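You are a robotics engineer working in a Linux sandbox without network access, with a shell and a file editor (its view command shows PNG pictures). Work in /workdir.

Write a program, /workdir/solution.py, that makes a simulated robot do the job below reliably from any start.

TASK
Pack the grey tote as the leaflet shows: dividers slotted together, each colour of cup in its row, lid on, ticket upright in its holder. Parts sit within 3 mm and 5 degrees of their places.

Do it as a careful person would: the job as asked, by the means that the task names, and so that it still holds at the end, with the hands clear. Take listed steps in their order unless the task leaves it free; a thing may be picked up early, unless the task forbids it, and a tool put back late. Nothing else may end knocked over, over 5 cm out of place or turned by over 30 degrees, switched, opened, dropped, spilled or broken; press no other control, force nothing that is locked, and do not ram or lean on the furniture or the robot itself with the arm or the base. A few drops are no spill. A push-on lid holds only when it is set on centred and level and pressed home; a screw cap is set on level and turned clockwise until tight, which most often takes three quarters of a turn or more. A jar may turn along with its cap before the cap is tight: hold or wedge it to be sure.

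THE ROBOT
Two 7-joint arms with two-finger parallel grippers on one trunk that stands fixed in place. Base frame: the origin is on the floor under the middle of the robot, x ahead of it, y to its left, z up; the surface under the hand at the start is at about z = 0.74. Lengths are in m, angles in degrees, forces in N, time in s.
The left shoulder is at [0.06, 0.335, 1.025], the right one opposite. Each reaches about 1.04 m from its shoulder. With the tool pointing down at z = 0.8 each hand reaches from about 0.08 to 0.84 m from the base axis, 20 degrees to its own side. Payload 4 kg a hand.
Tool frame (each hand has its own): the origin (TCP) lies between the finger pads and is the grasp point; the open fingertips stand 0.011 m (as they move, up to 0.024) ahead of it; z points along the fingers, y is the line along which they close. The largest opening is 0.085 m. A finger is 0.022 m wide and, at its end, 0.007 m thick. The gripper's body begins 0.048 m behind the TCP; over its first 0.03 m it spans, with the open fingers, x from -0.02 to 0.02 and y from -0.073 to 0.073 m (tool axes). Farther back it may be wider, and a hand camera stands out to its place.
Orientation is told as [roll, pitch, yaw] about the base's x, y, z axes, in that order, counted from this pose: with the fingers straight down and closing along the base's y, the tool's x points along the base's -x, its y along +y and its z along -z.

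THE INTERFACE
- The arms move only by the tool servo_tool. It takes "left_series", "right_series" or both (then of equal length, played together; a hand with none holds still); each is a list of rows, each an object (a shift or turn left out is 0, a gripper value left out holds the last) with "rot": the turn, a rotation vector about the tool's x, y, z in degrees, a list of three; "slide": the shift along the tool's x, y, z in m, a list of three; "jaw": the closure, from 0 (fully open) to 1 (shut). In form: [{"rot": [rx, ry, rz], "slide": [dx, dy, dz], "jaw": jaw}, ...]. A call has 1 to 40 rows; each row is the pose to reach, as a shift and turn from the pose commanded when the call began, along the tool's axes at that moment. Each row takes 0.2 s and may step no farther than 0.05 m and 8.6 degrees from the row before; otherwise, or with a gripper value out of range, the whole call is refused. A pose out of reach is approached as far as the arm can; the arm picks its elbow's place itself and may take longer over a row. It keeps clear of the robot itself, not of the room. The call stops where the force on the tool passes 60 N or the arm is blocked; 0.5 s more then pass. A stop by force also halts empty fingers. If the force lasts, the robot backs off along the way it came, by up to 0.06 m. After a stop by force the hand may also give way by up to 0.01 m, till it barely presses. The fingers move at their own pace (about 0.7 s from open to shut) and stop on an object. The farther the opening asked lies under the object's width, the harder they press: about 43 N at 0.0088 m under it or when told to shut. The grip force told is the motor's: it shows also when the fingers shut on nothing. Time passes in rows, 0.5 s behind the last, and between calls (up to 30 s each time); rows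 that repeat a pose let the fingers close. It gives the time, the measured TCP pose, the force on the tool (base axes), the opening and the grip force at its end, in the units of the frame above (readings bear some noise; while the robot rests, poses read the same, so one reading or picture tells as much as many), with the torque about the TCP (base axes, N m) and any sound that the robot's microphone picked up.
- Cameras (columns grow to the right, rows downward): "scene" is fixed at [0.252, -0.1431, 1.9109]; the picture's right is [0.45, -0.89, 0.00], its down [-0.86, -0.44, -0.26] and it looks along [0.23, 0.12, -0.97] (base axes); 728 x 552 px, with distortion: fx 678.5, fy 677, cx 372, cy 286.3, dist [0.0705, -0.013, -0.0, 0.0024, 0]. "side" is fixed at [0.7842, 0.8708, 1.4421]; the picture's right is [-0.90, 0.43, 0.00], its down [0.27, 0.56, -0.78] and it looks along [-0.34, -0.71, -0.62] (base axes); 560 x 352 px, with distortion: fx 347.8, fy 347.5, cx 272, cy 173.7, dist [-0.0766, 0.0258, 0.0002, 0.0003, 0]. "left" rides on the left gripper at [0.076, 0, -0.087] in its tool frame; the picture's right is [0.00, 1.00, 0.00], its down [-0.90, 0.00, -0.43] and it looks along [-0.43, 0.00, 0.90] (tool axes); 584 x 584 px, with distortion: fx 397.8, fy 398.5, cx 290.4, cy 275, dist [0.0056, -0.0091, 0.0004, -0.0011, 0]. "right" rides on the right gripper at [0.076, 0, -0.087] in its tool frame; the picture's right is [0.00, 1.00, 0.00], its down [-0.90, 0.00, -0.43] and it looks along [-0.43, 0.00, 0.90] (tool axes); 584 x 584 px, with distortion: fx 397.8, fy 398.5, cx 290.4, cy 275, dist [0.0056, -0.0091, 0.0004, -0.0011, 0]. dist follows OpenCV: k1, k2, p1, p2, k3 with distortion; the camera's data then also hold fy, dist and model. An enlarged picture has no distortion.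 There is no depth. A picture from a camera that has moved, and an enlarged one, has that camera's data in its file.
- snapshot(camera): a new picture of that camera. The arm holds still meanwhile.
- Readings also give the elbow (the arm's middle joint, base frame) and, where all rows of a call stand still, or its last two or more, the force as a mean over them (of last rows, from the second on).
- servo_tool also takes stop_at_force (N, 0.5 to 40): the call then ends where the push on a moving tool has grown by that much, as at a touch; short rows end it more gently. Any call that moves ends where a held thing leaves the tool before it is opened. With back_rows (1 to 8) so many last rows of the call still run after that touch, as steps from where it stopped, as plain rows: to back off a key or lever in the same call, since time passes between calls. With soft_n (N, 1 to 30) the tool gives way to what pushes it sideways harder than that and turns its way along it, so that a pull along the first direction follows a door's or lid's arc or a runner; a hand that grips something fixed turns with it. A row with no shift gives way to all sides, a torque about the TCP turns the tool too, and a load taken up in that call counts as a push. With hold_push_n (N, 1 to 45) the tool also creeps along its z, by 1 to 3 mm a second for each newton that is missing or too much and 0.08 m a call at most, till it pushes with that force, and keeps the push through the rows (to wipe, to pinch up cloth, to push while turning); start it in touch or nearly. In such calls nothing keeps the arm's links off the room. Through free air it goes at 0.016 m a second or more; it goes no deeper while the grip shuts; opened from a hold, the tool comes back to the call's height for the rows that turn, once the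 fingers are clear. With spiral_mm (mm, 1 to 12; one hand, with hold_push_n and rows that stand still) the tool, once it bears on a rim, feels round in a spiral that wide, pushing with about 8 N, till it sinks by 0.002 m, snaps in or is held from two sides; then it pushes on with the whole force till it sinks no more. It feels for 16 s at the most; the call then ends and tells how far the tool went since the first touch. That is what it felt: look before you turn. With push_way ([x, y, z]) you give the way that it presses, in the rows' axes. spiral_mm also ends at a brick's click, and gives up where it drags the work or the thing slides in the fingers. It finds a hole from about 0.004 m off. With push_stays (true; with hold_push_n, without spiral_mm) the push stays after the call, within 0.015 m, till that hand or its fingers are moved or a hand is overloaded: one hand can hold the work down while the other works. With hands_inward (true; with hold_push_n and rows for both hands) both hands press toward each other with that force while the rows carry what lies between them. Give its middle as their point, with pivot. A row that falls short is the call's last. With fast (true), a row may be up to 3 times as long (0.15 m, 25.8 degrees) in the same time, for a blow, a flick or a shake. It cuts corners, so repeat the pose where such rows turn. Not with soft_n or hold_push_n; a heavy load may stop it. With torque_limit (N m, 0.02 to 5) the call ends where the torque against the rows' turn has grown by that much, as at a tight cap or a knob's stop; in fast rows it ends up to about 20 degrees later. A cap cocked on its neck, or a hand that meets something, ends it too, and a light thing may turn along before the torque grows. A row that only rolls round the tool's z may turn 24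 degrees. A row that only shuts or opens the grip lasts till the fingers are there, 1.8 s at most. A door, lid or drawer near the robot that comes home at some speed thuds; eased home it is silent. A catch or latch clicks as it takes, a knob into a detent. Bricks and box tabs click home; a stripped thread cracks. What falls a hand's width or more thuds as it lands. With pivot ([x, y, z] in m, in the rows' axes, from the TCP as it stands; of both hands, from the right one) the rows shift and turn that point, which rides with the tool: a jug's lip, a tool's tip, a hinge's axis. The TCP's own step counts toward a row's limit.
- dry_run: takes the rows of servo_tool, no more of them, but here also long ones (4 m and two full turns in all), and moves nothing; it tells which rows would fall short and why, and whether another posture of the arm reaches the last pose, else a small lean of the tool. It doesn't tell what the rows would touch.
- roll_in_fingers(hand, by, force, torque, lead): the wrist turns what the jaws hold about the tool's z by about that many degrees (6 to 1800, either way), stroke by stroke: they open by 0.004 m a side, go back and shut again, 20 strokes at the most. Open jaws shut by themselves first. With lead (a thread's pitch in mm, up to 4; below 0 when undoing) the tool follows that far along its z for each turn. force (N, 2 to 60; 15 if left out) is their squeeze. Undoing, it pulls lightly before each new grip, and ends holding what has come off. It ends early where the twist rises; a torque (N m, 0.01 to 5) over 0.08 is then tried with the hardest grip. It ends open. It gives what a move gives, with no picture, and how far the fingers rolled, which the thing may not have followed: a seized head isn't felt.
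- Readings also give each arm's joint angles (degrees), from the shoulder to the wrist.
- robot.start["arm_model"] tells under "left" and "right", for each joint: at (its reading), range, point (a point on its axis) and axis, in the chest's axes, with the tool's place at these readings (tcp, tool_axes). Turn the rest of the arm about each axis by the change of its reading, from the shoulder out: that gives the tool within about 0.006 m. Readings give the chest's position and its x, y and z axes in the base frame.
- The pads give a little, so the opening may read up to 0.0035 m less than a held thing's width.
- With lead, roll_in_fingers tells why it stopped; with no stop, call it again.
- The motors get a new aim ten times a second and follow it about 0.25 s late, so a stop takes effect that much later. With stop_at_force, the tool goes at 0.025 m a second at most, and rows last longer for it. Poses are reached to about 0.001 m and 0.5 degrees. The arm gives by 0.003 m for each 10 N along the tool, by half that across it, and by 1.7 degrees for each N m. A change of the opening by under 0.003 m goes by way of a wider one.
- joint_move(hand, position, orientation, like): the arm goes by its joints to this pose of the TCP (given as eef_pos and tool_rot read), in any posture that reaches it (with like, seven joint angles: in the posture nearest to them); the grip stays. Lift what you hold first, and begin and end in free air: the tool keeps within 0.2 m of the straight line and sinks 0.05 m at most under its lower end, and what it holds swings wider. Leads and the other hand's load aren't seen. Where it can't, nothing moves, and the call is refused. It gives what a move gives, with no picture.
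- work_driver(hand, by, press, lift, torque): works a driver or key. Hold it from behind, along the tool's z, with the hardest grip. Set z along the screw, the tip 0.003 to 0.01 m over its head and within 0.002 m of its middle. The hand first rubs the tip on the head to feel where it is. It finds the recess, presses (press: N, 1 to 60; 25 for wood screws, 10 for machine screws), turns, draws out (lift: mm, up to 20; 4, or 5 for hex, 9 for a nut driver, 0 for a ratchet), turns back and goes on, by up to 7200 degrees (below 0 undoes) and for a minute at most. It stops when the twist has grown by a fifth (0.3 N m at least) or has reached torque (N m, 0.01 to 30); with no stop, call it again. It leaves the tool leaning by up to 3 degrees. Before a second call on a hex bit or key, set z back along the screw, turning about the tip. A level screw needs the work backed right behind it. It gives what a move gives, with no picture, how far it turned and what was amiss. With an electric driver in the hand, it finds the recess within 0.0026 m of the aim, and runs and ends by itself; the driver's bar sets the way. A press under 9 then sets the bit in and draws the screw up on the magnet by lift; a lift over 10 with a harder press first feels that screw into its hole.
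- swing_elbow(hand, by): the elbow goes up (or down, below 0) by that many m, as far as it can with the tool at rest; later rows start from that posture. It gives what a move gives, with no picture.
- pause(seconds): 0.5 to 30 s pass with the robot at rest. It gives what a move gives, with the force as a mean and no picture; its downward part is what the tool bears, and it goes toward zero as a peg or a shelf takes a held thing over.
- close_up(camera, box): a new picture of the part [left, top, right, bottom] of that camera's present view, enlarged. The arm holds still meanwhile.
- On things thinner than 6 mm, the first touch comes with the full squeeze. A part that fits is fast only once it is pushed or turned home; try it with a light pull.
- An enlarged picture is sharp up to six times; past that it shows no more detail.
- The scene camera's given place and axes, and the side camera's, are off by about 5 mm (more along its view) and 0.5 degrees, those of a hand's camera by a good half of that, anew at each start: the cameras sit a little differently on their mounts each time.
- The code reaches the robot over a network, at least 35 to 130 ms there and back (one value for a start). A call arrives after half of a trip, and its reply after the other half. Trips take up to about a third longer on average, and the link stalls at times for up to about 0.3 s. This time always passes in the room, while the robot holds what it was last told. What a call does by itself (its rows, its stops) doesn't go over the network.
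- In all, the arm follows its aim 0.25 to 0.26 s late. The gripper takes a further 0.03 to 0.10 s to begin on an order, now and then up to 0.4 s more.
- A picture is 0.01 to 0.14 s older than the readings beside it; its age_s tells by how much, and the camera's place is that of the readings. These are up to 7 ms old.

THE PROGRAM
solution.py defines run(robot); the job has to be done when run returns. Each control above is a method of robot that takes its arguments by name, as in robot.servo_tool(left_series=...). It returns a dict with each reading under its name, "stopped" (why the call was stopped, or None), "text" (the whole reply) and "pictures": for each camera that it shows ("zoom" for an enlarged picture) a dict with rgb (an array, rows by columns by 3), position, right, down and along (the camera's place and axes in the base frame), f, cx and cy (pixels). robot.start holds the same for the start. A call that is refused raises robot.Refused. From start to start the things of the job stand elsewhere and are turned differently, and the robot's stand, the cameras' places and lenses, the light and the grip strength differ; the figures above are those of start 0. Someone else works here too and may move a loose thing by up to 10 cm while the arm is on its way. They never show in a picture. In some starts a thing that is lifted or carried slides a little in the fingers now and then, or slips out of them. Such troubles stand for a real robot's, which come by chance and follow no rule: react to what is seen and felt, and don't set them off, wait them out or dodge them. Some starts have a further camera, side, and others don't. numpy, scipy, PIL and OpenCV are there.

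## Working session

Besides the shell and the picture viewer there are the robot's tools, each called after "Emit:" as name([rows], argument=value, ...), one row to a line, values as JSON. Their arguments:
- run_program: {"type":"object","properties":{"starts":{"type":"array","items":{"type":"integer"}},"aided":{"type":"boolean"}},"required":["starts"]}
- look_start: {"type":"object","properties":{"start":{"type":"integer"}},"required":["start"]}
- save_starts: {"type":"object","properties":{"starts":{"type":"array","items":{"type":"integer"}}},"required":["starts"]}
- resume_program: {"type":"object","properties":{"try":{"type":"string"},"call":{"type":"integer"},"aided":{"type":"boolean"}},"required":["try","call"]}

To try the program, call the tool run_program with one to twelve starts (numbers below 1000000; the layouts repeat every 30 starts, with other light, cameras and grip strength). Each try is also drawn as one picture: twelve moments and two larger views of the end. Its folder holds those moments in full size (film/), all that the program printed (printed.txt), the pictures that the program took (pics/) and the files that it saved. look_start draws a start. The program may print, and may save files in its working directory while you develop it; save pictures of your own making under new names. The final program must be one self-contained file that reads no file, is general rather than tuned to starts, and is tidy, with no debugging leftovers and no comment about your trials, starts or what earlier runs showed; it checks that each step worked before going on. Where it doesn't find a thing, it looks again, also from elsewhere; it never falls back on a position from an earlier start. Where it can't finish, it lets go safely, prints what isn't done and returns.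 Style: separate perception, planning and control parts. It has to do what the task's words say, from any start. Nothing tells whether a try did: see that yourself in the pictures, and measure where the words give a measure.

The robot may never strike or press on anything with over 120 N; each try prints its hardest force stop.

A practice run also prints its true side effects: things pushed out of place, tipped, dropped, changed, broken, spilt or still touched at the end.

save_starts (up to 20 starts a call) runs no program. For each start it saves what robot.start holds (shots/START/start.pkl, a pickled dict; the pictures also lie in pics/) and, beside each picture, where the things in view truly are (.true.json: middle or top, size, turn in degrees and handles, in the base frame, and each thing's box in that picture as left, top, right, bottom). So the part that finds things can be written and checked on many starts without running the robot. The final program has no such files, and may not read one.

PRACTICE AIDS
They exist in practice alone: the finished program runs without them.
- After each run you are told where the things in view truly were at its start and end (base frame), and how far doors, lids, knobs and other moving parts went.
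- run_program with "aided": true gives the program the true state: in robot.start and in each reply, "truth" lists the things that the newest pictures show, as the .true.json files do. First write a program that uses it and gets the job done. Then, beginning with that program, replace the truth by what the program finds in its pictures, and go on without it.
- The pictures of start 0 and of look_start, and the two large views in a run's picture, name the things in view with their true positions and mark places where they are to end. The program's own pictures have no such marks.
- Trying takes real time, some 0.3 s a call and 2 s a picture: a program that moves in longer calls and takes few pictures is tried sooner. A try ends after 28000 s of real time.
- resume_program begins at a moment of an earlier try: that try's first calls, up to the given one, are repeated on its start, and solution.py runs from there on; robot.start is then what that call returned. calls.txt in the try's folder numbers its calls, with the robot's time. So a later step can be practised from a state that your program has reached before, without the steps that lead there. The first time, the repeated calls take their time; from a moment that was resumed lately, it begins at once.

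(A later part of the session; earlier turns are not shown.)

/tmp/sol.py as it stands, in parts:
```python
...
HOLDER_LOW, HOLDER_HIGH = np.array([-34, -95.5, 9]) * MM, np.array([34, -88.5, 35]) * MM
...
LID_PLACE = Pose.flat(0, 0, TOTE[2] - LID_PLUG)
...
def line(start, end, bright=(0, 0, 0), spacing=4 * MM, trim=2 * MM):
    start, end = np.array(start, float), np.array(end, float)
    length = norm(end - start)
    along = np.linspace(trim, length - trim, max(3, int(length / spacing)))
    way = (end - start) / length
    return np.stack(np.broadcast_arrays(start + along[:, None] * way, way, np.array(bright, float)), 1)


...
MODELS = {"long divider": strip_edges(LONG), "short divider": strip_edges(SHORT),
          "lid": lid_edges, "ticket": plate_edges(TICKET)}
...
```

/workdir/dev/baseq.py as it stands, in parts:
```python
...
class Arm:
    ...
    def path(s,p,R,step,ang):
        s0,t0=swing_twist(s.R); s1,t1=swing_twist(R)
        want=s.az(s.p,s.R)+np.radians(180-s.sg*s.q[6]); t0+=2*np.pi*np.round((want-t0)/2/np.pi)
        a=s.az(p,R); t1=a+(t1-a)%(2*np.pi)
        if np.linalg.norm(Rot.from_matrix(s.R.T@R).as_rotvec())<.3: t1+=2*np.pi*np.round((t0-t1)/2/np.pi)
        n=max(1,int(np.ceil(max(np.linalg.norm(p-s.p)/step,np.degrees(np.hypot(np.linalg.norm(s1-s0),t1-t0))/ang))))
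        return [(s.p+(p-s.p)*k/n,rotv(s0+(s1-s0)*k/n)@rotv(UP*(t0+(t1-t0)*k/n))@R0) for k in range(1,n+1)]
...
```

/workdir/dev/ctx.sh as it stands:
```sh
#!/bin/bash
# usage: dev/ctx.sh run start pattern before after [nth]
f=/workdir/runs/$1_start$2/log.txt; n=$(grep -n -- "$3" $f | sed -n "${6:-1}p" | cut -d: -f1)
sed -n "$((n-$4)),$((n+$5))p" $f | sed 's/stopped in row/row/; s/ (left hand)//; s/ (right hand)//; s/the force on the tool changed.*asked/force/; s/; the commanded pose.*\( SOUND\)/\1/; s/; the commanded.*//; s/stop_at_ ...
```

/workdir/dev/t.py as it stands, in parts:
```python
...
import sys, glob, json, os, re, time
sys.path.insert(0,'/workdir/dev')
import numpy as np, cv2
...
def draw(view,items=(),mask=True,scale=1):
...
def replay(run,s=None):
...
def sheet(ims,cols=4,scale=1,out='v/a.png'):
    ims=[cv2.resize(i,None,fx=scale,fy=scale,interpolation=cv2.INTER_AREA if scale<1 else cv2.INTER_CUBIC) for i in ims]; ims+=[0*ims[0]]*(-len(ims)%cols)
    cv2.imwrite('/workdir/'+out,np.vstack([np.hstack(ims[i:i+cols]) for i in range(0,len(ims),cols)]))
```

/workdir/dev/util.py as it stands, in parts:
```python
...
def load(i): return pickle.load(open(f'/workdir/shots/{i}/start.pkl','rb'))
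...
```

View /workdir/v/a.png

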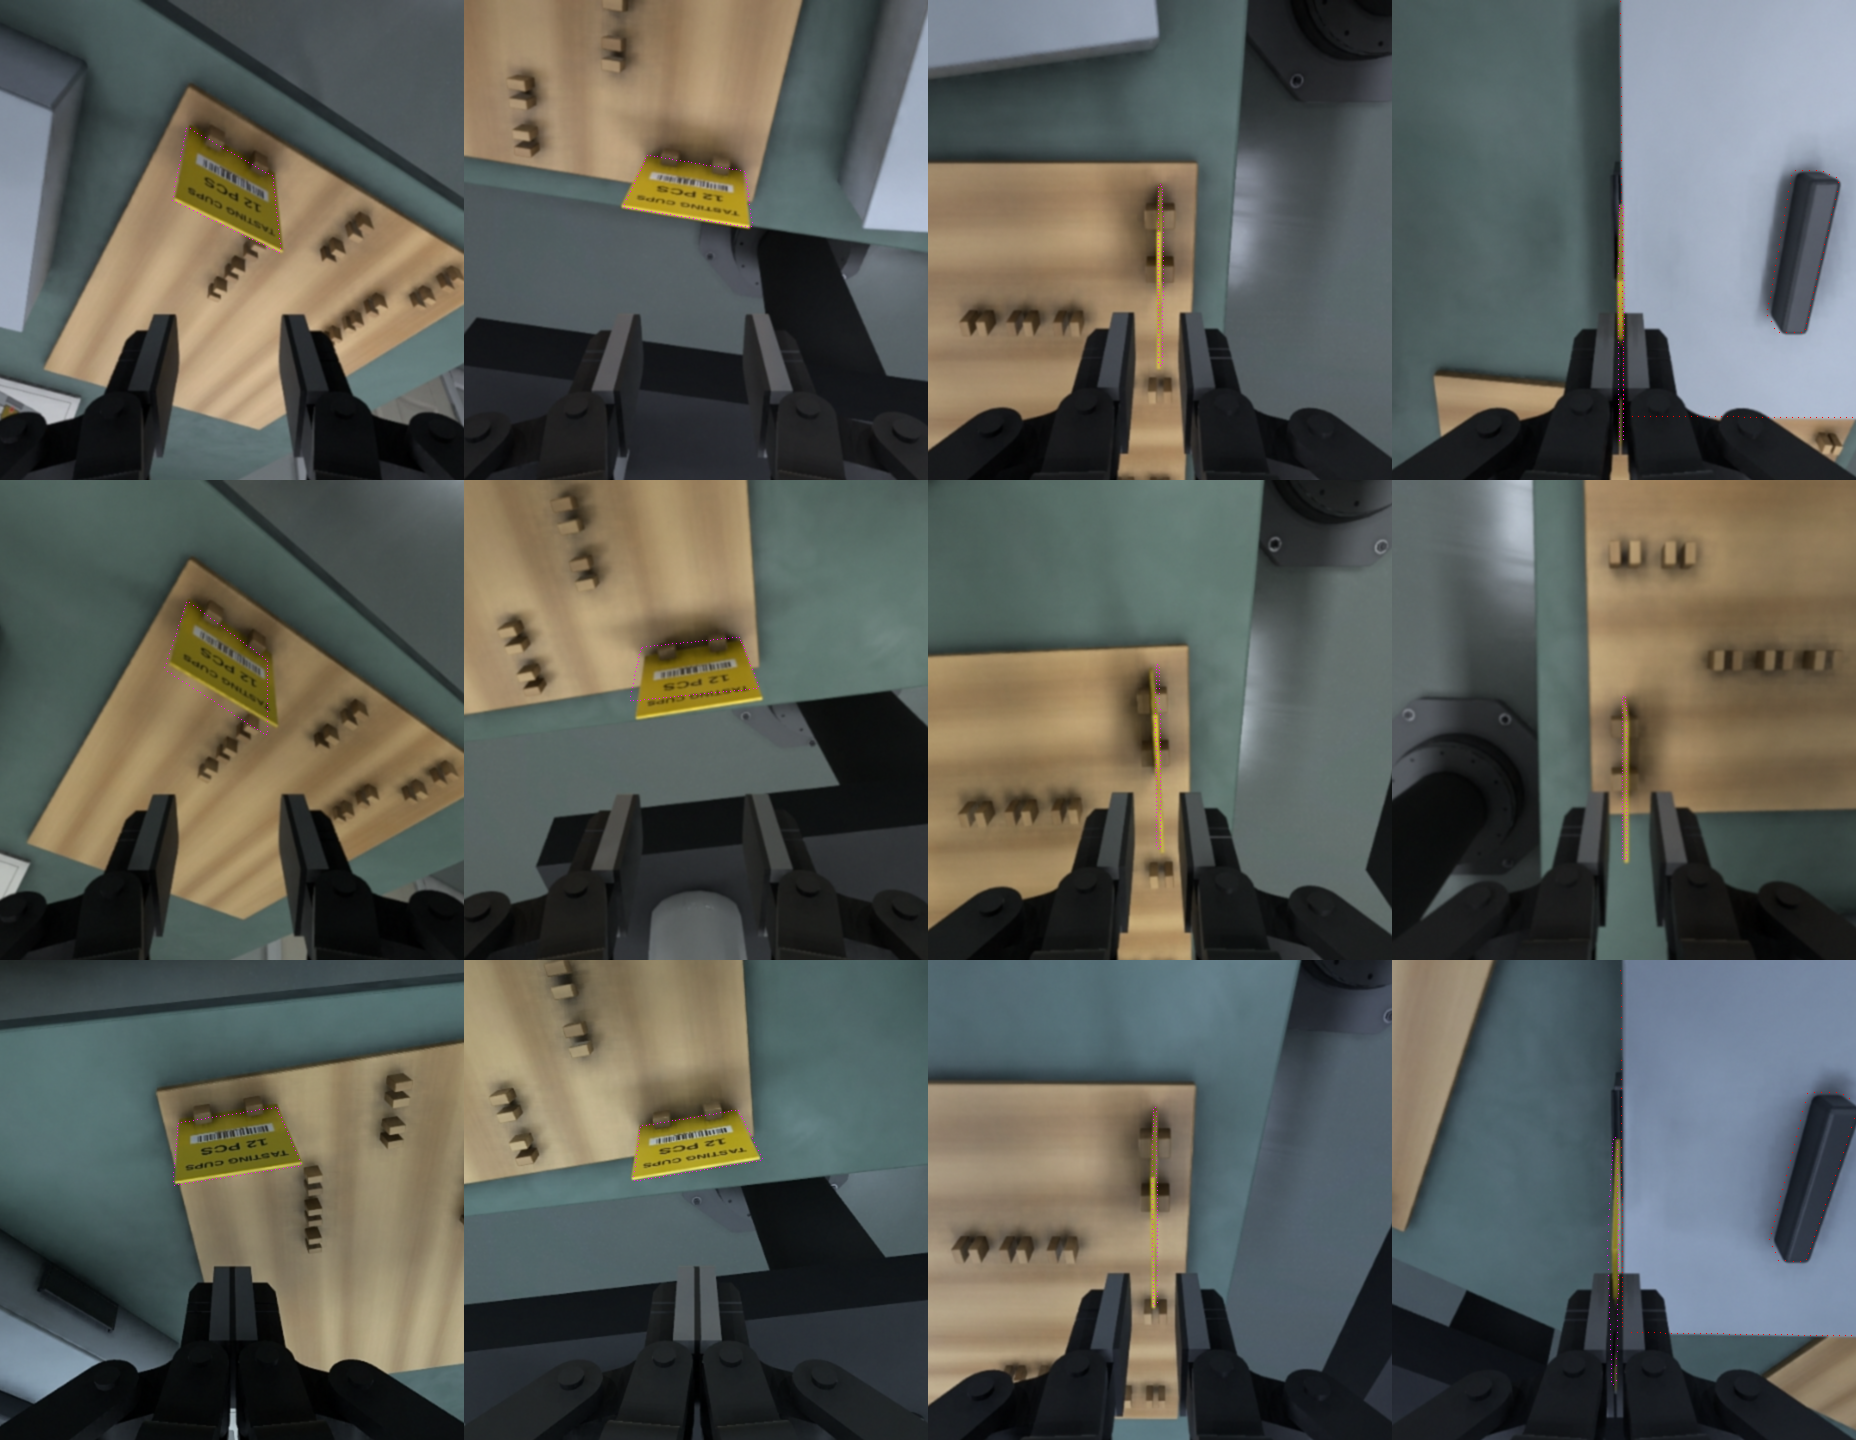

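```bash
cd /workdir && cat > /tmp/a.py <<'E'
import sys,re; sys.path.insert(0,'/workdir/dev')
from t import *
ims=[]
hold=lambda v,p: np.concatenate([line((x0,y,HOLDER_HIGH[2]),(x1,y2,HOLDER_HIGH[2]),spacing=0.002,trim=0) for x0,y,x1,y2 in ((-.034,-.0955,.034,-.0955),(-.034,-.0885,-.034,-.0955),(.034,-.0885,.034,-.0955))])
for s,idx in ((120,(91,92,94,97)),(122,(126,127,128)),(128,(124,125,126))):
    R=replay('016',s)
    for i in idx:
        v=R[i]; it=[(v.tool@v.load.pose,MODELS['ticket'],(255,0,255)),(v.scene.tote@LID_PLACE,lid_edges),(v.scene.tote,hold,(0,255,0))]
        v.rgb=255*(v.rgb/255)**0.6/1.2
        ims.append(draw(v,it,False,5)[500:1800,1360:1540])
sheet(ims,10,1)
E
python3 /tmp/a.py; dev/ctx.sh 016 120 "LOWER left 8.2" 10 1;  dev/ctx.sh 016 122 "LOWER left 33.8" 5 8
```

```text
[613] s l 7  [383.5 254.7 907.5] w1.7 el0 F [-0.1 -0.5  0.2]  
[614] s l 8  [570.9  65.5 908.5] w1.7 el1 F [ 0.6 -0.6  0.5]  
[615]    look 91 l pack/fill/slide_ticket_in/bring
[615] TOTE [483.6  59.5 740. ] yaw 96.2 tilt 0.0
[616] s l 2  [573.   68.7 889.8] w1.7 el0 F [-0.5  0.6 -0.5]  
[617] s l 1  [572.8  68.5 889.3] w1.7 el0 F [-0.4  0.2  0.8]  
[618] s l 1  [573.9  68.6 887.8] w1.7 el1 F [ 0.4 -0.5 -0.5]  
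[619] s l 1  [573.   69.8 889.2] w1.7 el1 F [ 0.2 -0.3  0.5]  
[620] s l 1  [572.9  69.9 888.3] w1.7 el1 F [-0.4  0.2 -0.6]  
[621] s l 3 {'saf': 4} [572.7  70.4 852.6] w1.7 el0 F [-0.7  0.   0.5] STOP row 3: the force on the tool changed by as much as w 
[621] LOWER left 8.2
[622] s l 5  [572.   68.6 908.9] w1.7 el0 F [-0.3 -0.2  0. ]  
[792] TOTE [614.3  49.3 740. ] yaw -101.7 tilt 0.0
[793] s l 2  [526.5  68.8 890.9] w1.5 el13 F [ 0.4  0.  -0.1]  
[794] s l 1  [526.7  68.9 890.7] w1.5 el12 F [0.3 0.2 1.3]  
[795] s l 1  [526.7  67.8 890.6] w1.5 el12 F [-0.4 -0.4 -0.5]  
[796] s l 3 {'saf': 4} [526.9  69.1 878.2] w1.5 el12 F [-0.2  0.7  1.4] STOP row 2: the force on the tool changed by as much as w 
[796] LOWER left 33.8
[797] s l 3  [526.   68.  908.3] w1.5 el13 F [ 0.7 -0.8 -0.1]  
[798] s l 1  [527.   66.5 908.4] w1.5 el13 F [0.8 0.6 0.4]  
[799]    look 127 l pack/fill/slide_ticket_in/bring
[799] TOTE [613.6  49.2 740. ] yaw -101.6 tilt 0.0
[800] s l 2  [525.3  64.3 888.9] w1.5 el11 F [-0.8 -0.8 -0.1]  
[801] s l 1  [524.3  64.4 889.1] w1.5 el12 F [-0.2 -0.8  0.6]  
[802] s l 1  [524.3  64.5 889.1] w1.5 el13 F [ 0.1 -0.2 -0.5]  
[803] s l 3 {'saf': 4} [524.8  64.  854.2] w1.5 el13 F [ 0.  -0.3  1.4] STOP row 3: the force on the tool changed by as much as w 
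```

View /workdir/v/a.png

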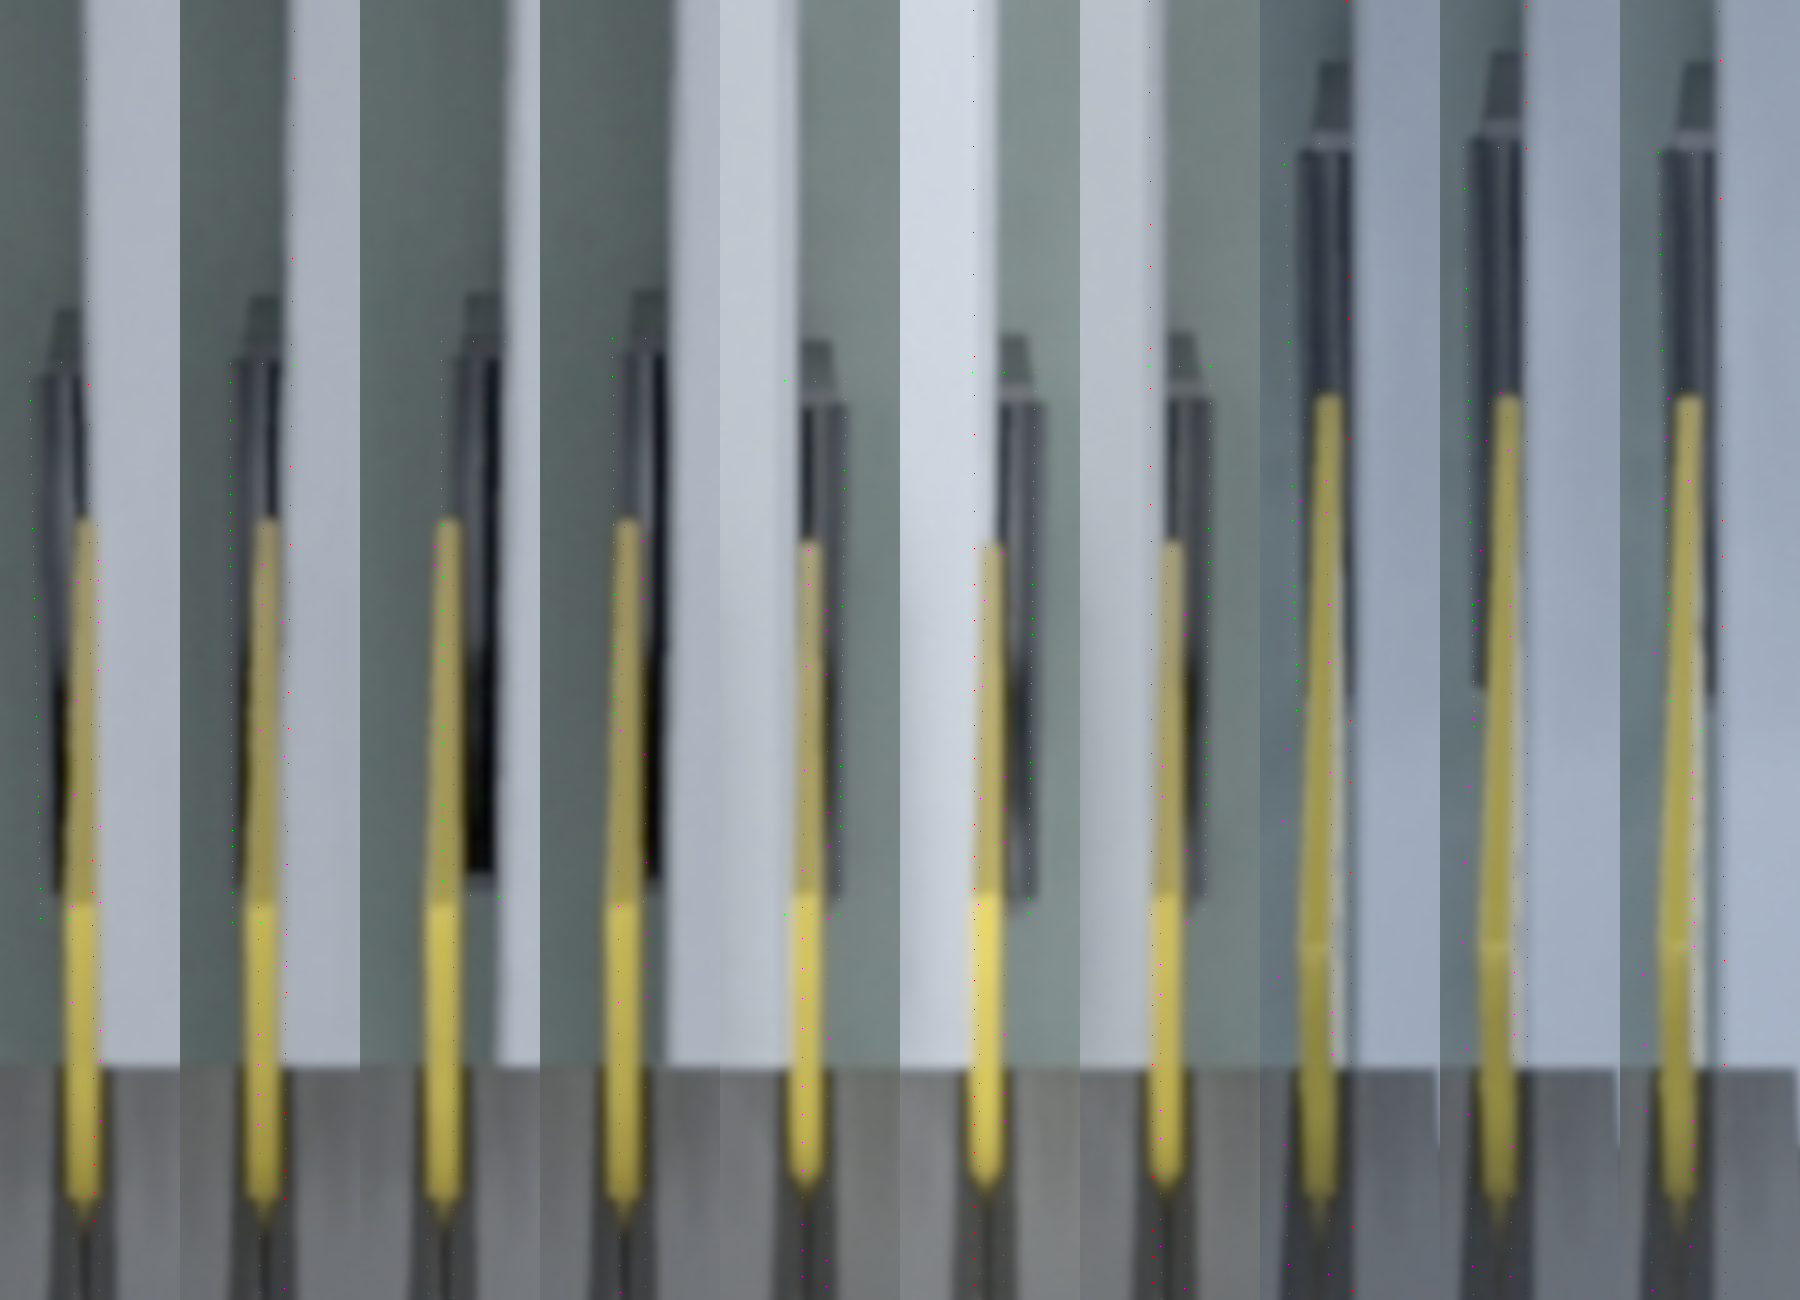

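```bash
cd /workdir && wc -l src/*.py dev/*.py && cat src/a_head.py src/b_view.py
```

```text
   211 src/a_head.py
   286 src/b_view.py
   408 src/c_find.py
   389 src/e_plan.py
   182 src/g_control.py
   432 src/j_job.py
    48 dev/base.py
    48 dev/baseq.py
    47 dev/cal0.py
     6 dev/cal1.py
    18 dev/m1.py
    17 dev/m2.py
    22 dev/meas.py
    18 dev/mont.py
    54 dev/t.py
    28 dev/util.py
    47 dev/x_collect.py
    64 dev/x_debug.py
  2325 total
"""Packs the grey tote: dividers, cups by colour, lid and ticket.

After the shared geometry and the sizes of the parts, the file has four
parts: perception (pictures to poses), planning (reach, clearance, grips and
viewpoints), control (the arms) and the job itself. Lengths are in metres and
angles in radians unless a name says otherwise.
"""
import functools
import itertools
from dataclasses import dataclass, field, replace

import cv2
import numpy as np
from scipy import fft
from scipy.spatial.transform import Rotation

# ================================================================= geometry

X, Y, Z = np.eye(3)
MM = 0.001
DEG = np.pi / 180


def norm(v):
    return np.linalg.norm(v, axis=-1)


def unit(v):
    return v / np.maximum(norm(v), 1e-12)[..., None]


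def turn(vector):
    """Rotation matrix of a rotation vector."""
    return cv2.Rodrigues(np.asarray(vector, float))[0]


def turn_vector(matrix):
    return Rotation.from_matrix(matrix).as_rotvec()


def angle_between(a, b):
    return np.arctan2(norm(np.cross(a, b)), np.dot(a, b))


def swing(a, b):
    """Rotation vector of the shortest turn that takes direction a to b."""
    return unit(np.cross(a, b)) * angle_between(a, b)


def wrap(angle, period=2 * np.pi):
    return (angle + period / 2) % period - period / 2


def heading(v):
    return np.arctan2(v[1], v[0])


def level(angle):
    """Level unit vector with this heading."""
    return np.array([np.cos(angle), np.sin(angle), 0.0])


def corners(low, high):
    return np.array(list(itertools.product(*zip(low, high))), float)


def circle(radius, height, count=32):
    angles = np.arange(count) * 2 * np.pi / count
    return np.stack([radius * np.cos(angles), radius * np.sin(angles), np.full(count, height)], 1)


class Pose:
    """A rigid transform: position p and rotation R."""

    def __init__(self, p=(0, 0, 0), R=None):
        self.p = np.array(p, float)
        self.R = np.eye(3) if R is None else np.array(R, float)

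    @staticmethod
    def flat(x, y, z, yaw=0.0):
        return Pose((x, y, z), turn(Z * yaw))

    @staticmethod
    def of(step):
        """The pose made of a shift (three values) and a rotation vector."""
        return Pose(step[:3], turn(step[3:]))

    def __matmul__(self, other):
        return Pose(self.p + self.R @ other.p, self.R @ other.R)

    def __call__(self, points):
        return np.asarray(points) @ self.R.T + self.p

    def local(self, points):
        return (np.asarray(points) - self.p) @ self.R

    def inverse(self):
        return Pose(-self.R.T @ self.p, self.R.T)

    def shifted(self, by):
        return Pose(self.p + by, self.R)

    def step_to(self, other):
        """Shift and rotation vector, in this pose's axes, that lead to the other."""
        return np.concatenate([self.local(other.p), turn_vector(self.R.T @ other.R)])

    @property
    def yaw(self):
        return heading(self.R[:, 0])

    @property
    def tilt(self):
        return angle_between(self.R[:, 2], Z)


HALF_TURN = Pose.flat(0, 0, 0, np.pi)

# ============================================================ the work's sizes
# Each part's frame has its origin under the middle of the part, z up and x
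# along its length. The tote's ticket holder is on its -y wall.

TABLE = 0.74
BOARD = 8 * MM
TOTE = np.array([235, 177, 58]) * MM
TOTE_WALL, TOTE_FLOOR, PITCH = 3 * MM, 4 * MM, 58 * MM
HOLDER_LOW, HOLDER_HIGH = np.array([-34, -95.5, 9]) * MM, np.array([34, -88.5, 35]) * MM
LONG, SHORT, CHAMFER = np.array([228, 3, 36]) * MM, np.array([170, 3, 36]) * MM, 2.85 * MM
DIVIDERS = {"long divider": LONG, "short divider": SHORT}
LID, LID_PLUG = np.array([235, 177, 9]) * MM, 6 * MM
HANDLE = np.array([80, 14, 18]) * MM
TICKET = np.array([60, 1.5, 70]) * MM
CUP_HEIGHT, CUP_RADIUS, CUP_BORE = 46 * MM, 23 * MM, 20.5 * MM
CUP_PROFILE = np.array([(0, 14.5), (2, 14.5), (8, 20), (22, 22.4), (35, 22.9), (46, 23)]) * MM
LEAFLET = np.array([155, 410, 260]) * MM

# Where the parts belong, in the tote's frame.
DIVIDER_PLACES = ([("long divider", Pose.flat(0, y * PITCH, TOTE_FLOOR)) for y in (0.5, -0.5)]
                  + [("short divider", Pose.flat(x * PITCH, 0, TOTE_FLOOR, np.pi / 2)) for x in (0, -1, 1)])
CUP_PLACES = [(colour, Pose.flat(x * PITCH, y * PITCH, TOTE_FLOOR))
              for colour, y in (("blue", 1), ("green", 0), ("white", -1))
              for x in (-1.5, -0.5, 0.5, 1.5)]
LID_PLACE = Pose.flat(0, 0, TOTE[2] - LID_PLUG)
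TICKET_PLACE = Pose((0, -90.4 * MM, 12 * MM), turn(X * -1.2 * DEG))


def block(size, base=0.0):
    """Low and high corner of a box that stands centred at this height."""
    return size * (-0.5, -0.5, 0) + Z * base, size * (0.5, 0.5, 1) + Z * base


CUP_POINTS = np.concatenate([circle(radius, height) for height, radius in CUP_PROFILE])
SOLIDS = {"long divider": [corners(*block(LONG))], "short divider": [corners(*block(SHORT))],
          "lid": [corners(*block(LID)), corners(*block(HANDLE, LID[2]))],
          "ticket": [corners(*block(TICKET))], "cup": [CUP_POINTS]}


@dataclass(eq=False)
class Part:
    """A thing to be packed; place is where it belongs in the tote, once it has been put there."""
    kind: str
    pose: Pose
    colour: str = ""
    place: Pose = None

    @property
    def name(self):
        return f"{self.colour} {self.kind}".strip()

    @property
    def solids(self):
        return [self.pose(points) for points in SOLIDS[self.kind]]

    @property
    def middle(self):
        return self.pose(Z * SOLIDS[self.kind][0][:, 2].max() / 2)

    @property
    def upright(self):
        return self.pose.tilt < 15 * DEG


# ============================================================ the hand's sizes

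DOWN = np.diag([-1.0, 1.0, -1.0])
CAMERA = Pose((0.076, 0, -0.087), np.array([[0, 1, 0], [-0.9028, 0, -0.43], [-0.43, 0, 0.9028]]).T)


def fingertip(opening):
    """How far the fingertips stand ahead of the TCP at this opening."""
    return np.sqrt(0.0571 ** 2 - (opening / 2 - 0.0049) ** 2) - 0.0325


def hand_parts(opening):
    """The hand as convex pieces, each given by its corners in the tool frame."""
    face, tip = opening / 2 / MM, fingertip(opening) / MM
    shut = 1 - opening / 0.085
    knee = (62 - 7 * shut ** 2, -87 + 23 * shut)
    outlines = [
        (11, [(face, tip), (face + 7, tip), (face + 7, tip - 37.5), (face, tip - 37.5)]),
        (7, [(face + 7, tip - 6), (face + 13.5, tip - 8), (face + 13.5, tip - 40), (face + 7, tip - 40)]),
        (14, [(face + 1, tip - 39), (face + 14, tip - 39), (face + 31, tip - 46), (face + 32, tip - 55),
              (face + 1, tip - 52)]),
        (19.5, [(face + 1, tip - 43), (face + 14, tip - 43), (22, -78), (6, -78)]),
        (14, [(face + 19, tip - 53), (face + 32, tip - 49), (knee[0] + 9, knee[1]), (knee[0], knee[1] - 8),
              (30, -85), (22, -72)])]
    parts = [np.array([(x, side * y, z) for x in (-half, half) for y, z in outline])
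             for half, outline in outlines for side in (-1, 1)]
    parts += [corners((-30, -38, -100), (30, 38, -64)), corners((-45, -45, -135), (45, 45, -100)),
              corners((58, -20, -120), (101, 20, -81)), corners((-56, -25, -126), (-28, 25, -82)),
              corners((-47, -47, -200), (83, 47, -135))]
    return [part * MM for part in parts]


# =============================================================== perception
# ---------------------------------------------------------------- pictures


class Mount:
    """How a hand's camera truly sits, against its given place."""

    SLACK = np.array([3 * MM] * 3 + [0.35 * DEG] * 3)

    def __init__(self):
        self.error = Pose()
        self.known = False


class View:
    """A picture of a hand's camera, with its geometry."""

    def __init__(self, picture, mount, opening, sunk=0.0):
        """sunk tells how far the fingertips are hidden inside what they hold."""
        self.rgb = cv2.GaussianBlur(picture["rgb"].astype(np.float32), (0, 0), 0.7)
        self.slopes = [cv2.Sobel(self.rgb, -1, *order, scale=1 / 8) for order in ((1, 0), (0, 1))]
        left, _, right = np.linalg.svd(np.stack([picture[axis] for axis in ("right", "down", "along")], 1))
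        self.given = Pose(picture["position"], left @ right)
        self.mount = mount
        self.focal = np.array([picture["f"], picture.get("fy", picture["f"])])
        self.centre = np.array([picture["cx"], picture["cy"]])
        self.lens = picture.get("dist", np.zeros(5))
        self.free = np.zeros(self.rgb.shape[:2], np.float32)
        self.free[3:-3, 3:-3] = 1
        tool = self.given @ CAMERA.inverse()
        for part in hand_parts(opening)[:11]:
            self.cover(tool(np.minimum(part, (1, 1, fingertip(opening) - sunk))), 5 if mount.known else 14)

    @property
    def camera(self):
        return self.given @ self.mount.error

    def project(self, points):
        local = self.camera.local(points)
        x, y = np.moveaxis(np.clip(local[..., :2] / np.maximum(local[..., 2:], 1e-3), -2, 2), -1, 0)
        k1, k2, p1, p2, k3 = self.lens
        r2 = np.minimum(x * x + y * y, 1.5)
        scale = 1 + r2 * (k1 + r2 * (k2 + r2 * k3))
        bent = (x * scale + 2 * p1 * x * y + p2 * (r2 + 2 * x * x),
                y * scale + 2 * p2 * x * y + p1 * (r2 + 2 * y * y))
        return np.stack(bent, -1) * self.focal + self.centre

    def hull(self, points):
        """Pixels round the image of a convex thing, and which of its points they are."""
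        pixels = self.project(points).astype(np.float32)
        order = cv2.convexHull(pixels, returnPoints=False).ravel()
        return pixels[order], order

    def cover(self, points, margin=3):
        """Marks the image of a convex thing as hiding what lies behind it."""
        outline = np.round(self.hull(points)[0]).astype(np.int32)
        cv2.fillConvexPoly(self.free, outline, 0)
        cv2.polylines(self.free, [outline], True, 0, 2 * margin)

    def without(self, *things):
        """A copy of this view in which these convex things are covered."""
        other = object.__new__(View)
        other.__dict__ = dict(self.__dict__, free=self.free.copy())
        for points in things:
            other.cover(points)
        return other

    @staticmethod
    def sample(image, pixels):
        grid = pixels.reshape(len(pixels), -1, 2).astype(np.float32)
        return cv2.remap(image, grid, None, cv2.INTER_LINEAR).reshape(pixels.shape[:-1] + image.shape[2:])

    def shows(self, pixels):
        return self.sample(self.free, pixels) > 0.99

    def colours(self, points):
        """Colours at those of the points that the picture shows."""
        pixels = self.project(points)
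        return self.sample(self.rgb, pixels)[self.shows(pixels)]

    def edge_strength(self, pixels, normals, bright):
        """How clearly an edge with these normals runs through the pixels.

        Where bright is not 0, it tells on which side the edge must be lighter.
        """
        gx, gy = (self.sample(slope, pixels) for slope in self.slopes)
        nx, ny = normals[..., :1], normals[..., 1:]
        across, along = gx * nx + gy * ny, gy * nx - gx * ny
        strength = np.where(bright == 0, norm(across) / np.sqrt(3), across.mean(-1) * bright)
        return strength - 0.5 * norm(along) / np.sqrt(3)


# ------------------------------------------------------------- edge models
# A model lists the edges that a view shows of a thing, in the thing's frame:
# an array of (point, tangent, way to the lighter side or 0) for each sample.


def line(start, end, bright=(0, 0, 0), spacing=4 * MM, trim=2 * MM):
    start, end = np.array(start, float), np.array(end, float)
    length = norm(end - start)
    along = np.linspace(trim, length - trim, max(3, int(length / spacing)))
    way = (end - start) / length
    return np.stack(np.broadcast_arrays(start + along[:, None] * way, way, np.array(bright, float)), 1)


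def ring(radius, height, bright=0, count=36):
    out = circle(1, 0, count)
    return np.stack([out * radius + Z * height, np.cross(Z, out), out * bright], 1)


def rectangle(size, height, bright=0, **style):
    """The four sides of a level rectangle, each with its outward direction."""
    for out, along in ((X, Y), (-X, Y), (Y, X), (-Y, X)):
        middle, half = out * size / 2 + Z * height, along * size / 2
        yield out, line(middle - half, middle + half, -out * bright, **style)


def outline(view, pose, points, count=56):
    """Edge samples round the image of a convex thing."""
    pixels, order = view.hull(pose(points))
    loop = points[np.append(order, order[0])]
    lengths = norm(np.roll(pixels, -1, 0) - pixels) + 1e-6
    ends = np.cumsum(lengths)
    at = (np.arange(count) + 0.5) / count * ends[-1]
    index = np.searchsorted(ends, at)
    sides = loop[index + 1] - loop[index]
    share = (ends[index] - at) / lengths[index]
    return np.stack([loop[index + 1] - sides * share[:, None], unit(sides), np.zeros((count, 3))], 1)


def rim_edges(size, eye):
    """Top edges of a box that stand out against what lies below."""
    return [edges for out, edges in rectangle(size, size[2], trim=6 * MM) if out @ eye < abs(out) @ size / 2]


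def tote_edges(view, pose):
    eye = pose.local(view.camera.p)
    edges = []
    for out, outer in rectangle(TOTE, TOTE[2], 1, trim=6 * MM):
        edges.append(outer if out @ eye < abs(out) @ TOTE / 2 else outer[::4])
    return np.concatenate(edges)


def lid_edges(view, pose):
    edges = rim_edges(LID, pose.local(view.camera.p))
    handle = outline(view, pose, corners(*block(HANDLE, LID[2])))
    return np.concatenate(edges + [handle])


def strip_edges(size):
    """Model of a divider seen from above: its top face is a light strip between the chamfered corners."""
    x, y, z = size[0] / 2 - CHAMFER, size[1] / 2, size[2]
    edges = np.concatenate(
        [line((-x, side * y, z), (x, side * y, z), -side * Y) for side in (-1, 1)]
        + [line((side * x, -0.4 * MM, z), (side * x, 0.4 * MM, z), -side * X, trim=0) for side in (-1, 1)])
    return lambda view, pose: edges


def plate_edges(size):
    points = corners(*block(size))
    return lambda view, pose: outline(view, pose, points, 90)


CUP_RIM, CUP_LIP = ring(CUP_RADIUS, CUP_HEIGHT), ring(CUP_BORE, CUP_HEIGHT, 1)


def cup_edges(view, pose):
    edges, eye = outline(view, pose, CUP_POINTS), pose.local(view.camera.p)
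    if eye[2] - CUP_HEIGHT < 0.3 * norm(eye):
        return edges
    near = CUP_RIM[:, 0, :2] @ eye[:2] > CUP_RADIUS ** 2
    return np.concatenate([edges, CUP_RIM[near], CUP_LIP])


def cup_rim_edges(view, pose):
    return np.concatenate([CUP_RIM, CUP_LIP])


# ------------------------------------------------------------ fitting edges


def place_edges(view, pose, model):
    """A model's samples as points, pixels, image normals and lighter sides."""
    edges = model(view, pose)
    points = pose(edges[:, 0])
    pixels, ahead, aside = view.project(points + 1e-4 * np.stack([0 * points, *(
        edges[:, k] @ pose.R.T for k in (1, 2))]))
    normals = unit(ahead - pixels) @ [[0, 1], [-1, 0]]
    return points, pixels, normals, np.sign(((aside - pixels) * normals).sum(1))


def match_edges(view, pose, model, reach):
    """Seeks the picture's edge within reach (pixels) of each sample shown.

    Gives the samples that found one (in the thing's frame), where they found
    it, their normals, and how many samples were shown.
    """
    points, pixels, normals, bright = place_edges(view, pose, model)
    shown = view.shows(pixels)
    if not shown.any():
        return np.zeros((0, 3)), np.zeros((0, 2)), np.zeros((0, 2)), 0
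    points, pixels, normals, bright = points[shown], pixels[shown], normals[shown], bright[shown]
    offsets = np.arange(-np.ceil(reach) - 1, np.ceil(reach) + 1.1, 0.5)
    probes = pixels[:, None] + normals[:, None] * offsets[:, None]
    strength = view.edge_strength(probes, normals[:, None], bright[:, None])
    before, here, after = strength[:, :-4], strength[:, 2:-2], strength[:, 4:]
    peaks = (here >= strength[:, 1:-3]) & (here > strength[:, 3:-1]) & (here > 2.0)
    merit = np.sqrt(np.abs(here)) * peaks * np.exp(-0.7 * (offsets[2:-2] / reach) ** 2)
    best = np.arange(len(points)), merit.argmax(1)
    bend = np.minimum(before[best] - 2 * here[best] + after[best], -1e-6)
    offset = offsets[2:-2][best[1]] + np.clip(0.5 * (before[best] - after[best]) / bend, -0.5, 0.5)
    found = merit[best] > 0
    return pose.local(points[found]), (pixels + normals * offset[:, None])[found], normals[found], shown.sum()


@dataclass
class Fit:
    pose: Pose
    support: float
    shown: int
    doubt: np.ndarray

    def good(self, support=0.6, shown=30):
        return self.support >= support and self.shown >= shown


def slack(x, y, z, roll, pitch, yaw):
    """How far a guess may be off, in mm and degrees along the thing's axes."""
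    return np.array([x * MM, y * MM, z * MM, roll * DEG, pitch * DEG, yaw * DEG])


def fit_edges(views, model, guess, spread, reach=8.0, mounts=()):
    """Moves a model until its edges lie on those of the pictures.

    The given mounts are adjusted along with the pose. Very close pictures show
    more than the model holds, so their pixels are counted in coarser grains.
    """
    pose = guess
    grains = [np.clip(0.16 / norm(guess(model(view, guess)[:, 0]) - view.camera.p).min(), 1, 2.2) for view in views]
    sigma = np.concatenate([spread] + [Mount.SLACK] * len(mounts))
    reaches = [reach * 0.6 ** k for k in range(8) if reach * 0.6 ** k > 2] + [2.0, 1.5]
    for span in reaches:
        matches = [match_edges(view, pose, model, span * grain) for view, grain in zip(views, grains)]
        for _ in range(4):
            rows, errors = [], []
            for view, grain, (local, seen, normals, _) in zip(views, grains, matches):
                points, camera, normals = pose(local), view.camera, normals / grain
                rays = camera.local(points)
                pull = normals * view.focal / rays[:, 2:]
                pull = np.column_stack([pull, -(pull * rays[:, :2]).sum(1) / rays[:, 2]])
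                own = pull @ camera.R.T @ pose.R
                moves = np.hstack([pull, np.cross(rays, pull)])
                rows.append(np.hstack([own, np.cross(local, own)] + [-moves * (view.mount is m) for m in mounts]))
                errors.append(((view.project(points) - seen) * normals).sum(1))
            rows, errors = np.vstack(rows), np.concatenate(errors)
            weights = 1 / (1 + (3 * errors / span) ** 2) ** 2 / (span / 1.5) ** 2
            drift = np.concatenate([guess.step_to(pose)] + [Pose().step_to(m.error) for m in mounts])
            stiffness = rows.T * weights @ rows + np.diag(sigma ** -2.0)
            step = -np.linalg.solve(stiffness, rows.T @ (weights * errors) + drift / sigma ** 2)
            pose = pose @ Pose.of(step[:6])
            for k, mount in enumerate(mounts, 1):
                mount.error = mount.error @ Pose.of(step[6 * k:6 * k + 6])
    shown = sum(match[3] for match in matches)
    support = (np.abs(errors) < 0.8).sum() / max(shown, 1)
    return Fit(pose, support, shown, np.sqrt(np.diag(np.linalg.inv(stiffness))))


def scan(views, model, pose, shifts):
    """How well a model's edges are borne out at each of these small shifts."""
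    total, count = np.zeros(len(shifts)), np.zeros(len(shifts))
    for view in views:
        points, pixels, normals, bright = place_edges(view, pose, model)
        middle = points.mean(0)
        probes = pixels + (view.project(middle + shifts) - view.project(middle))[:, None]
        strength = np.maximum(view.edge_strength(probes, normals, bright), 0)
        shown = view.shows(probes)
        total += (strength / (strength + 5) * shown).sum(1)
        count += shown.sum(1)
    return total / (count + 15)


def level_shifts(span, step):
    ticks = np.arange(-span, span + step / 2, step)
    return np.array([(x, y, 0) for x in ticks for y in ticks])
```

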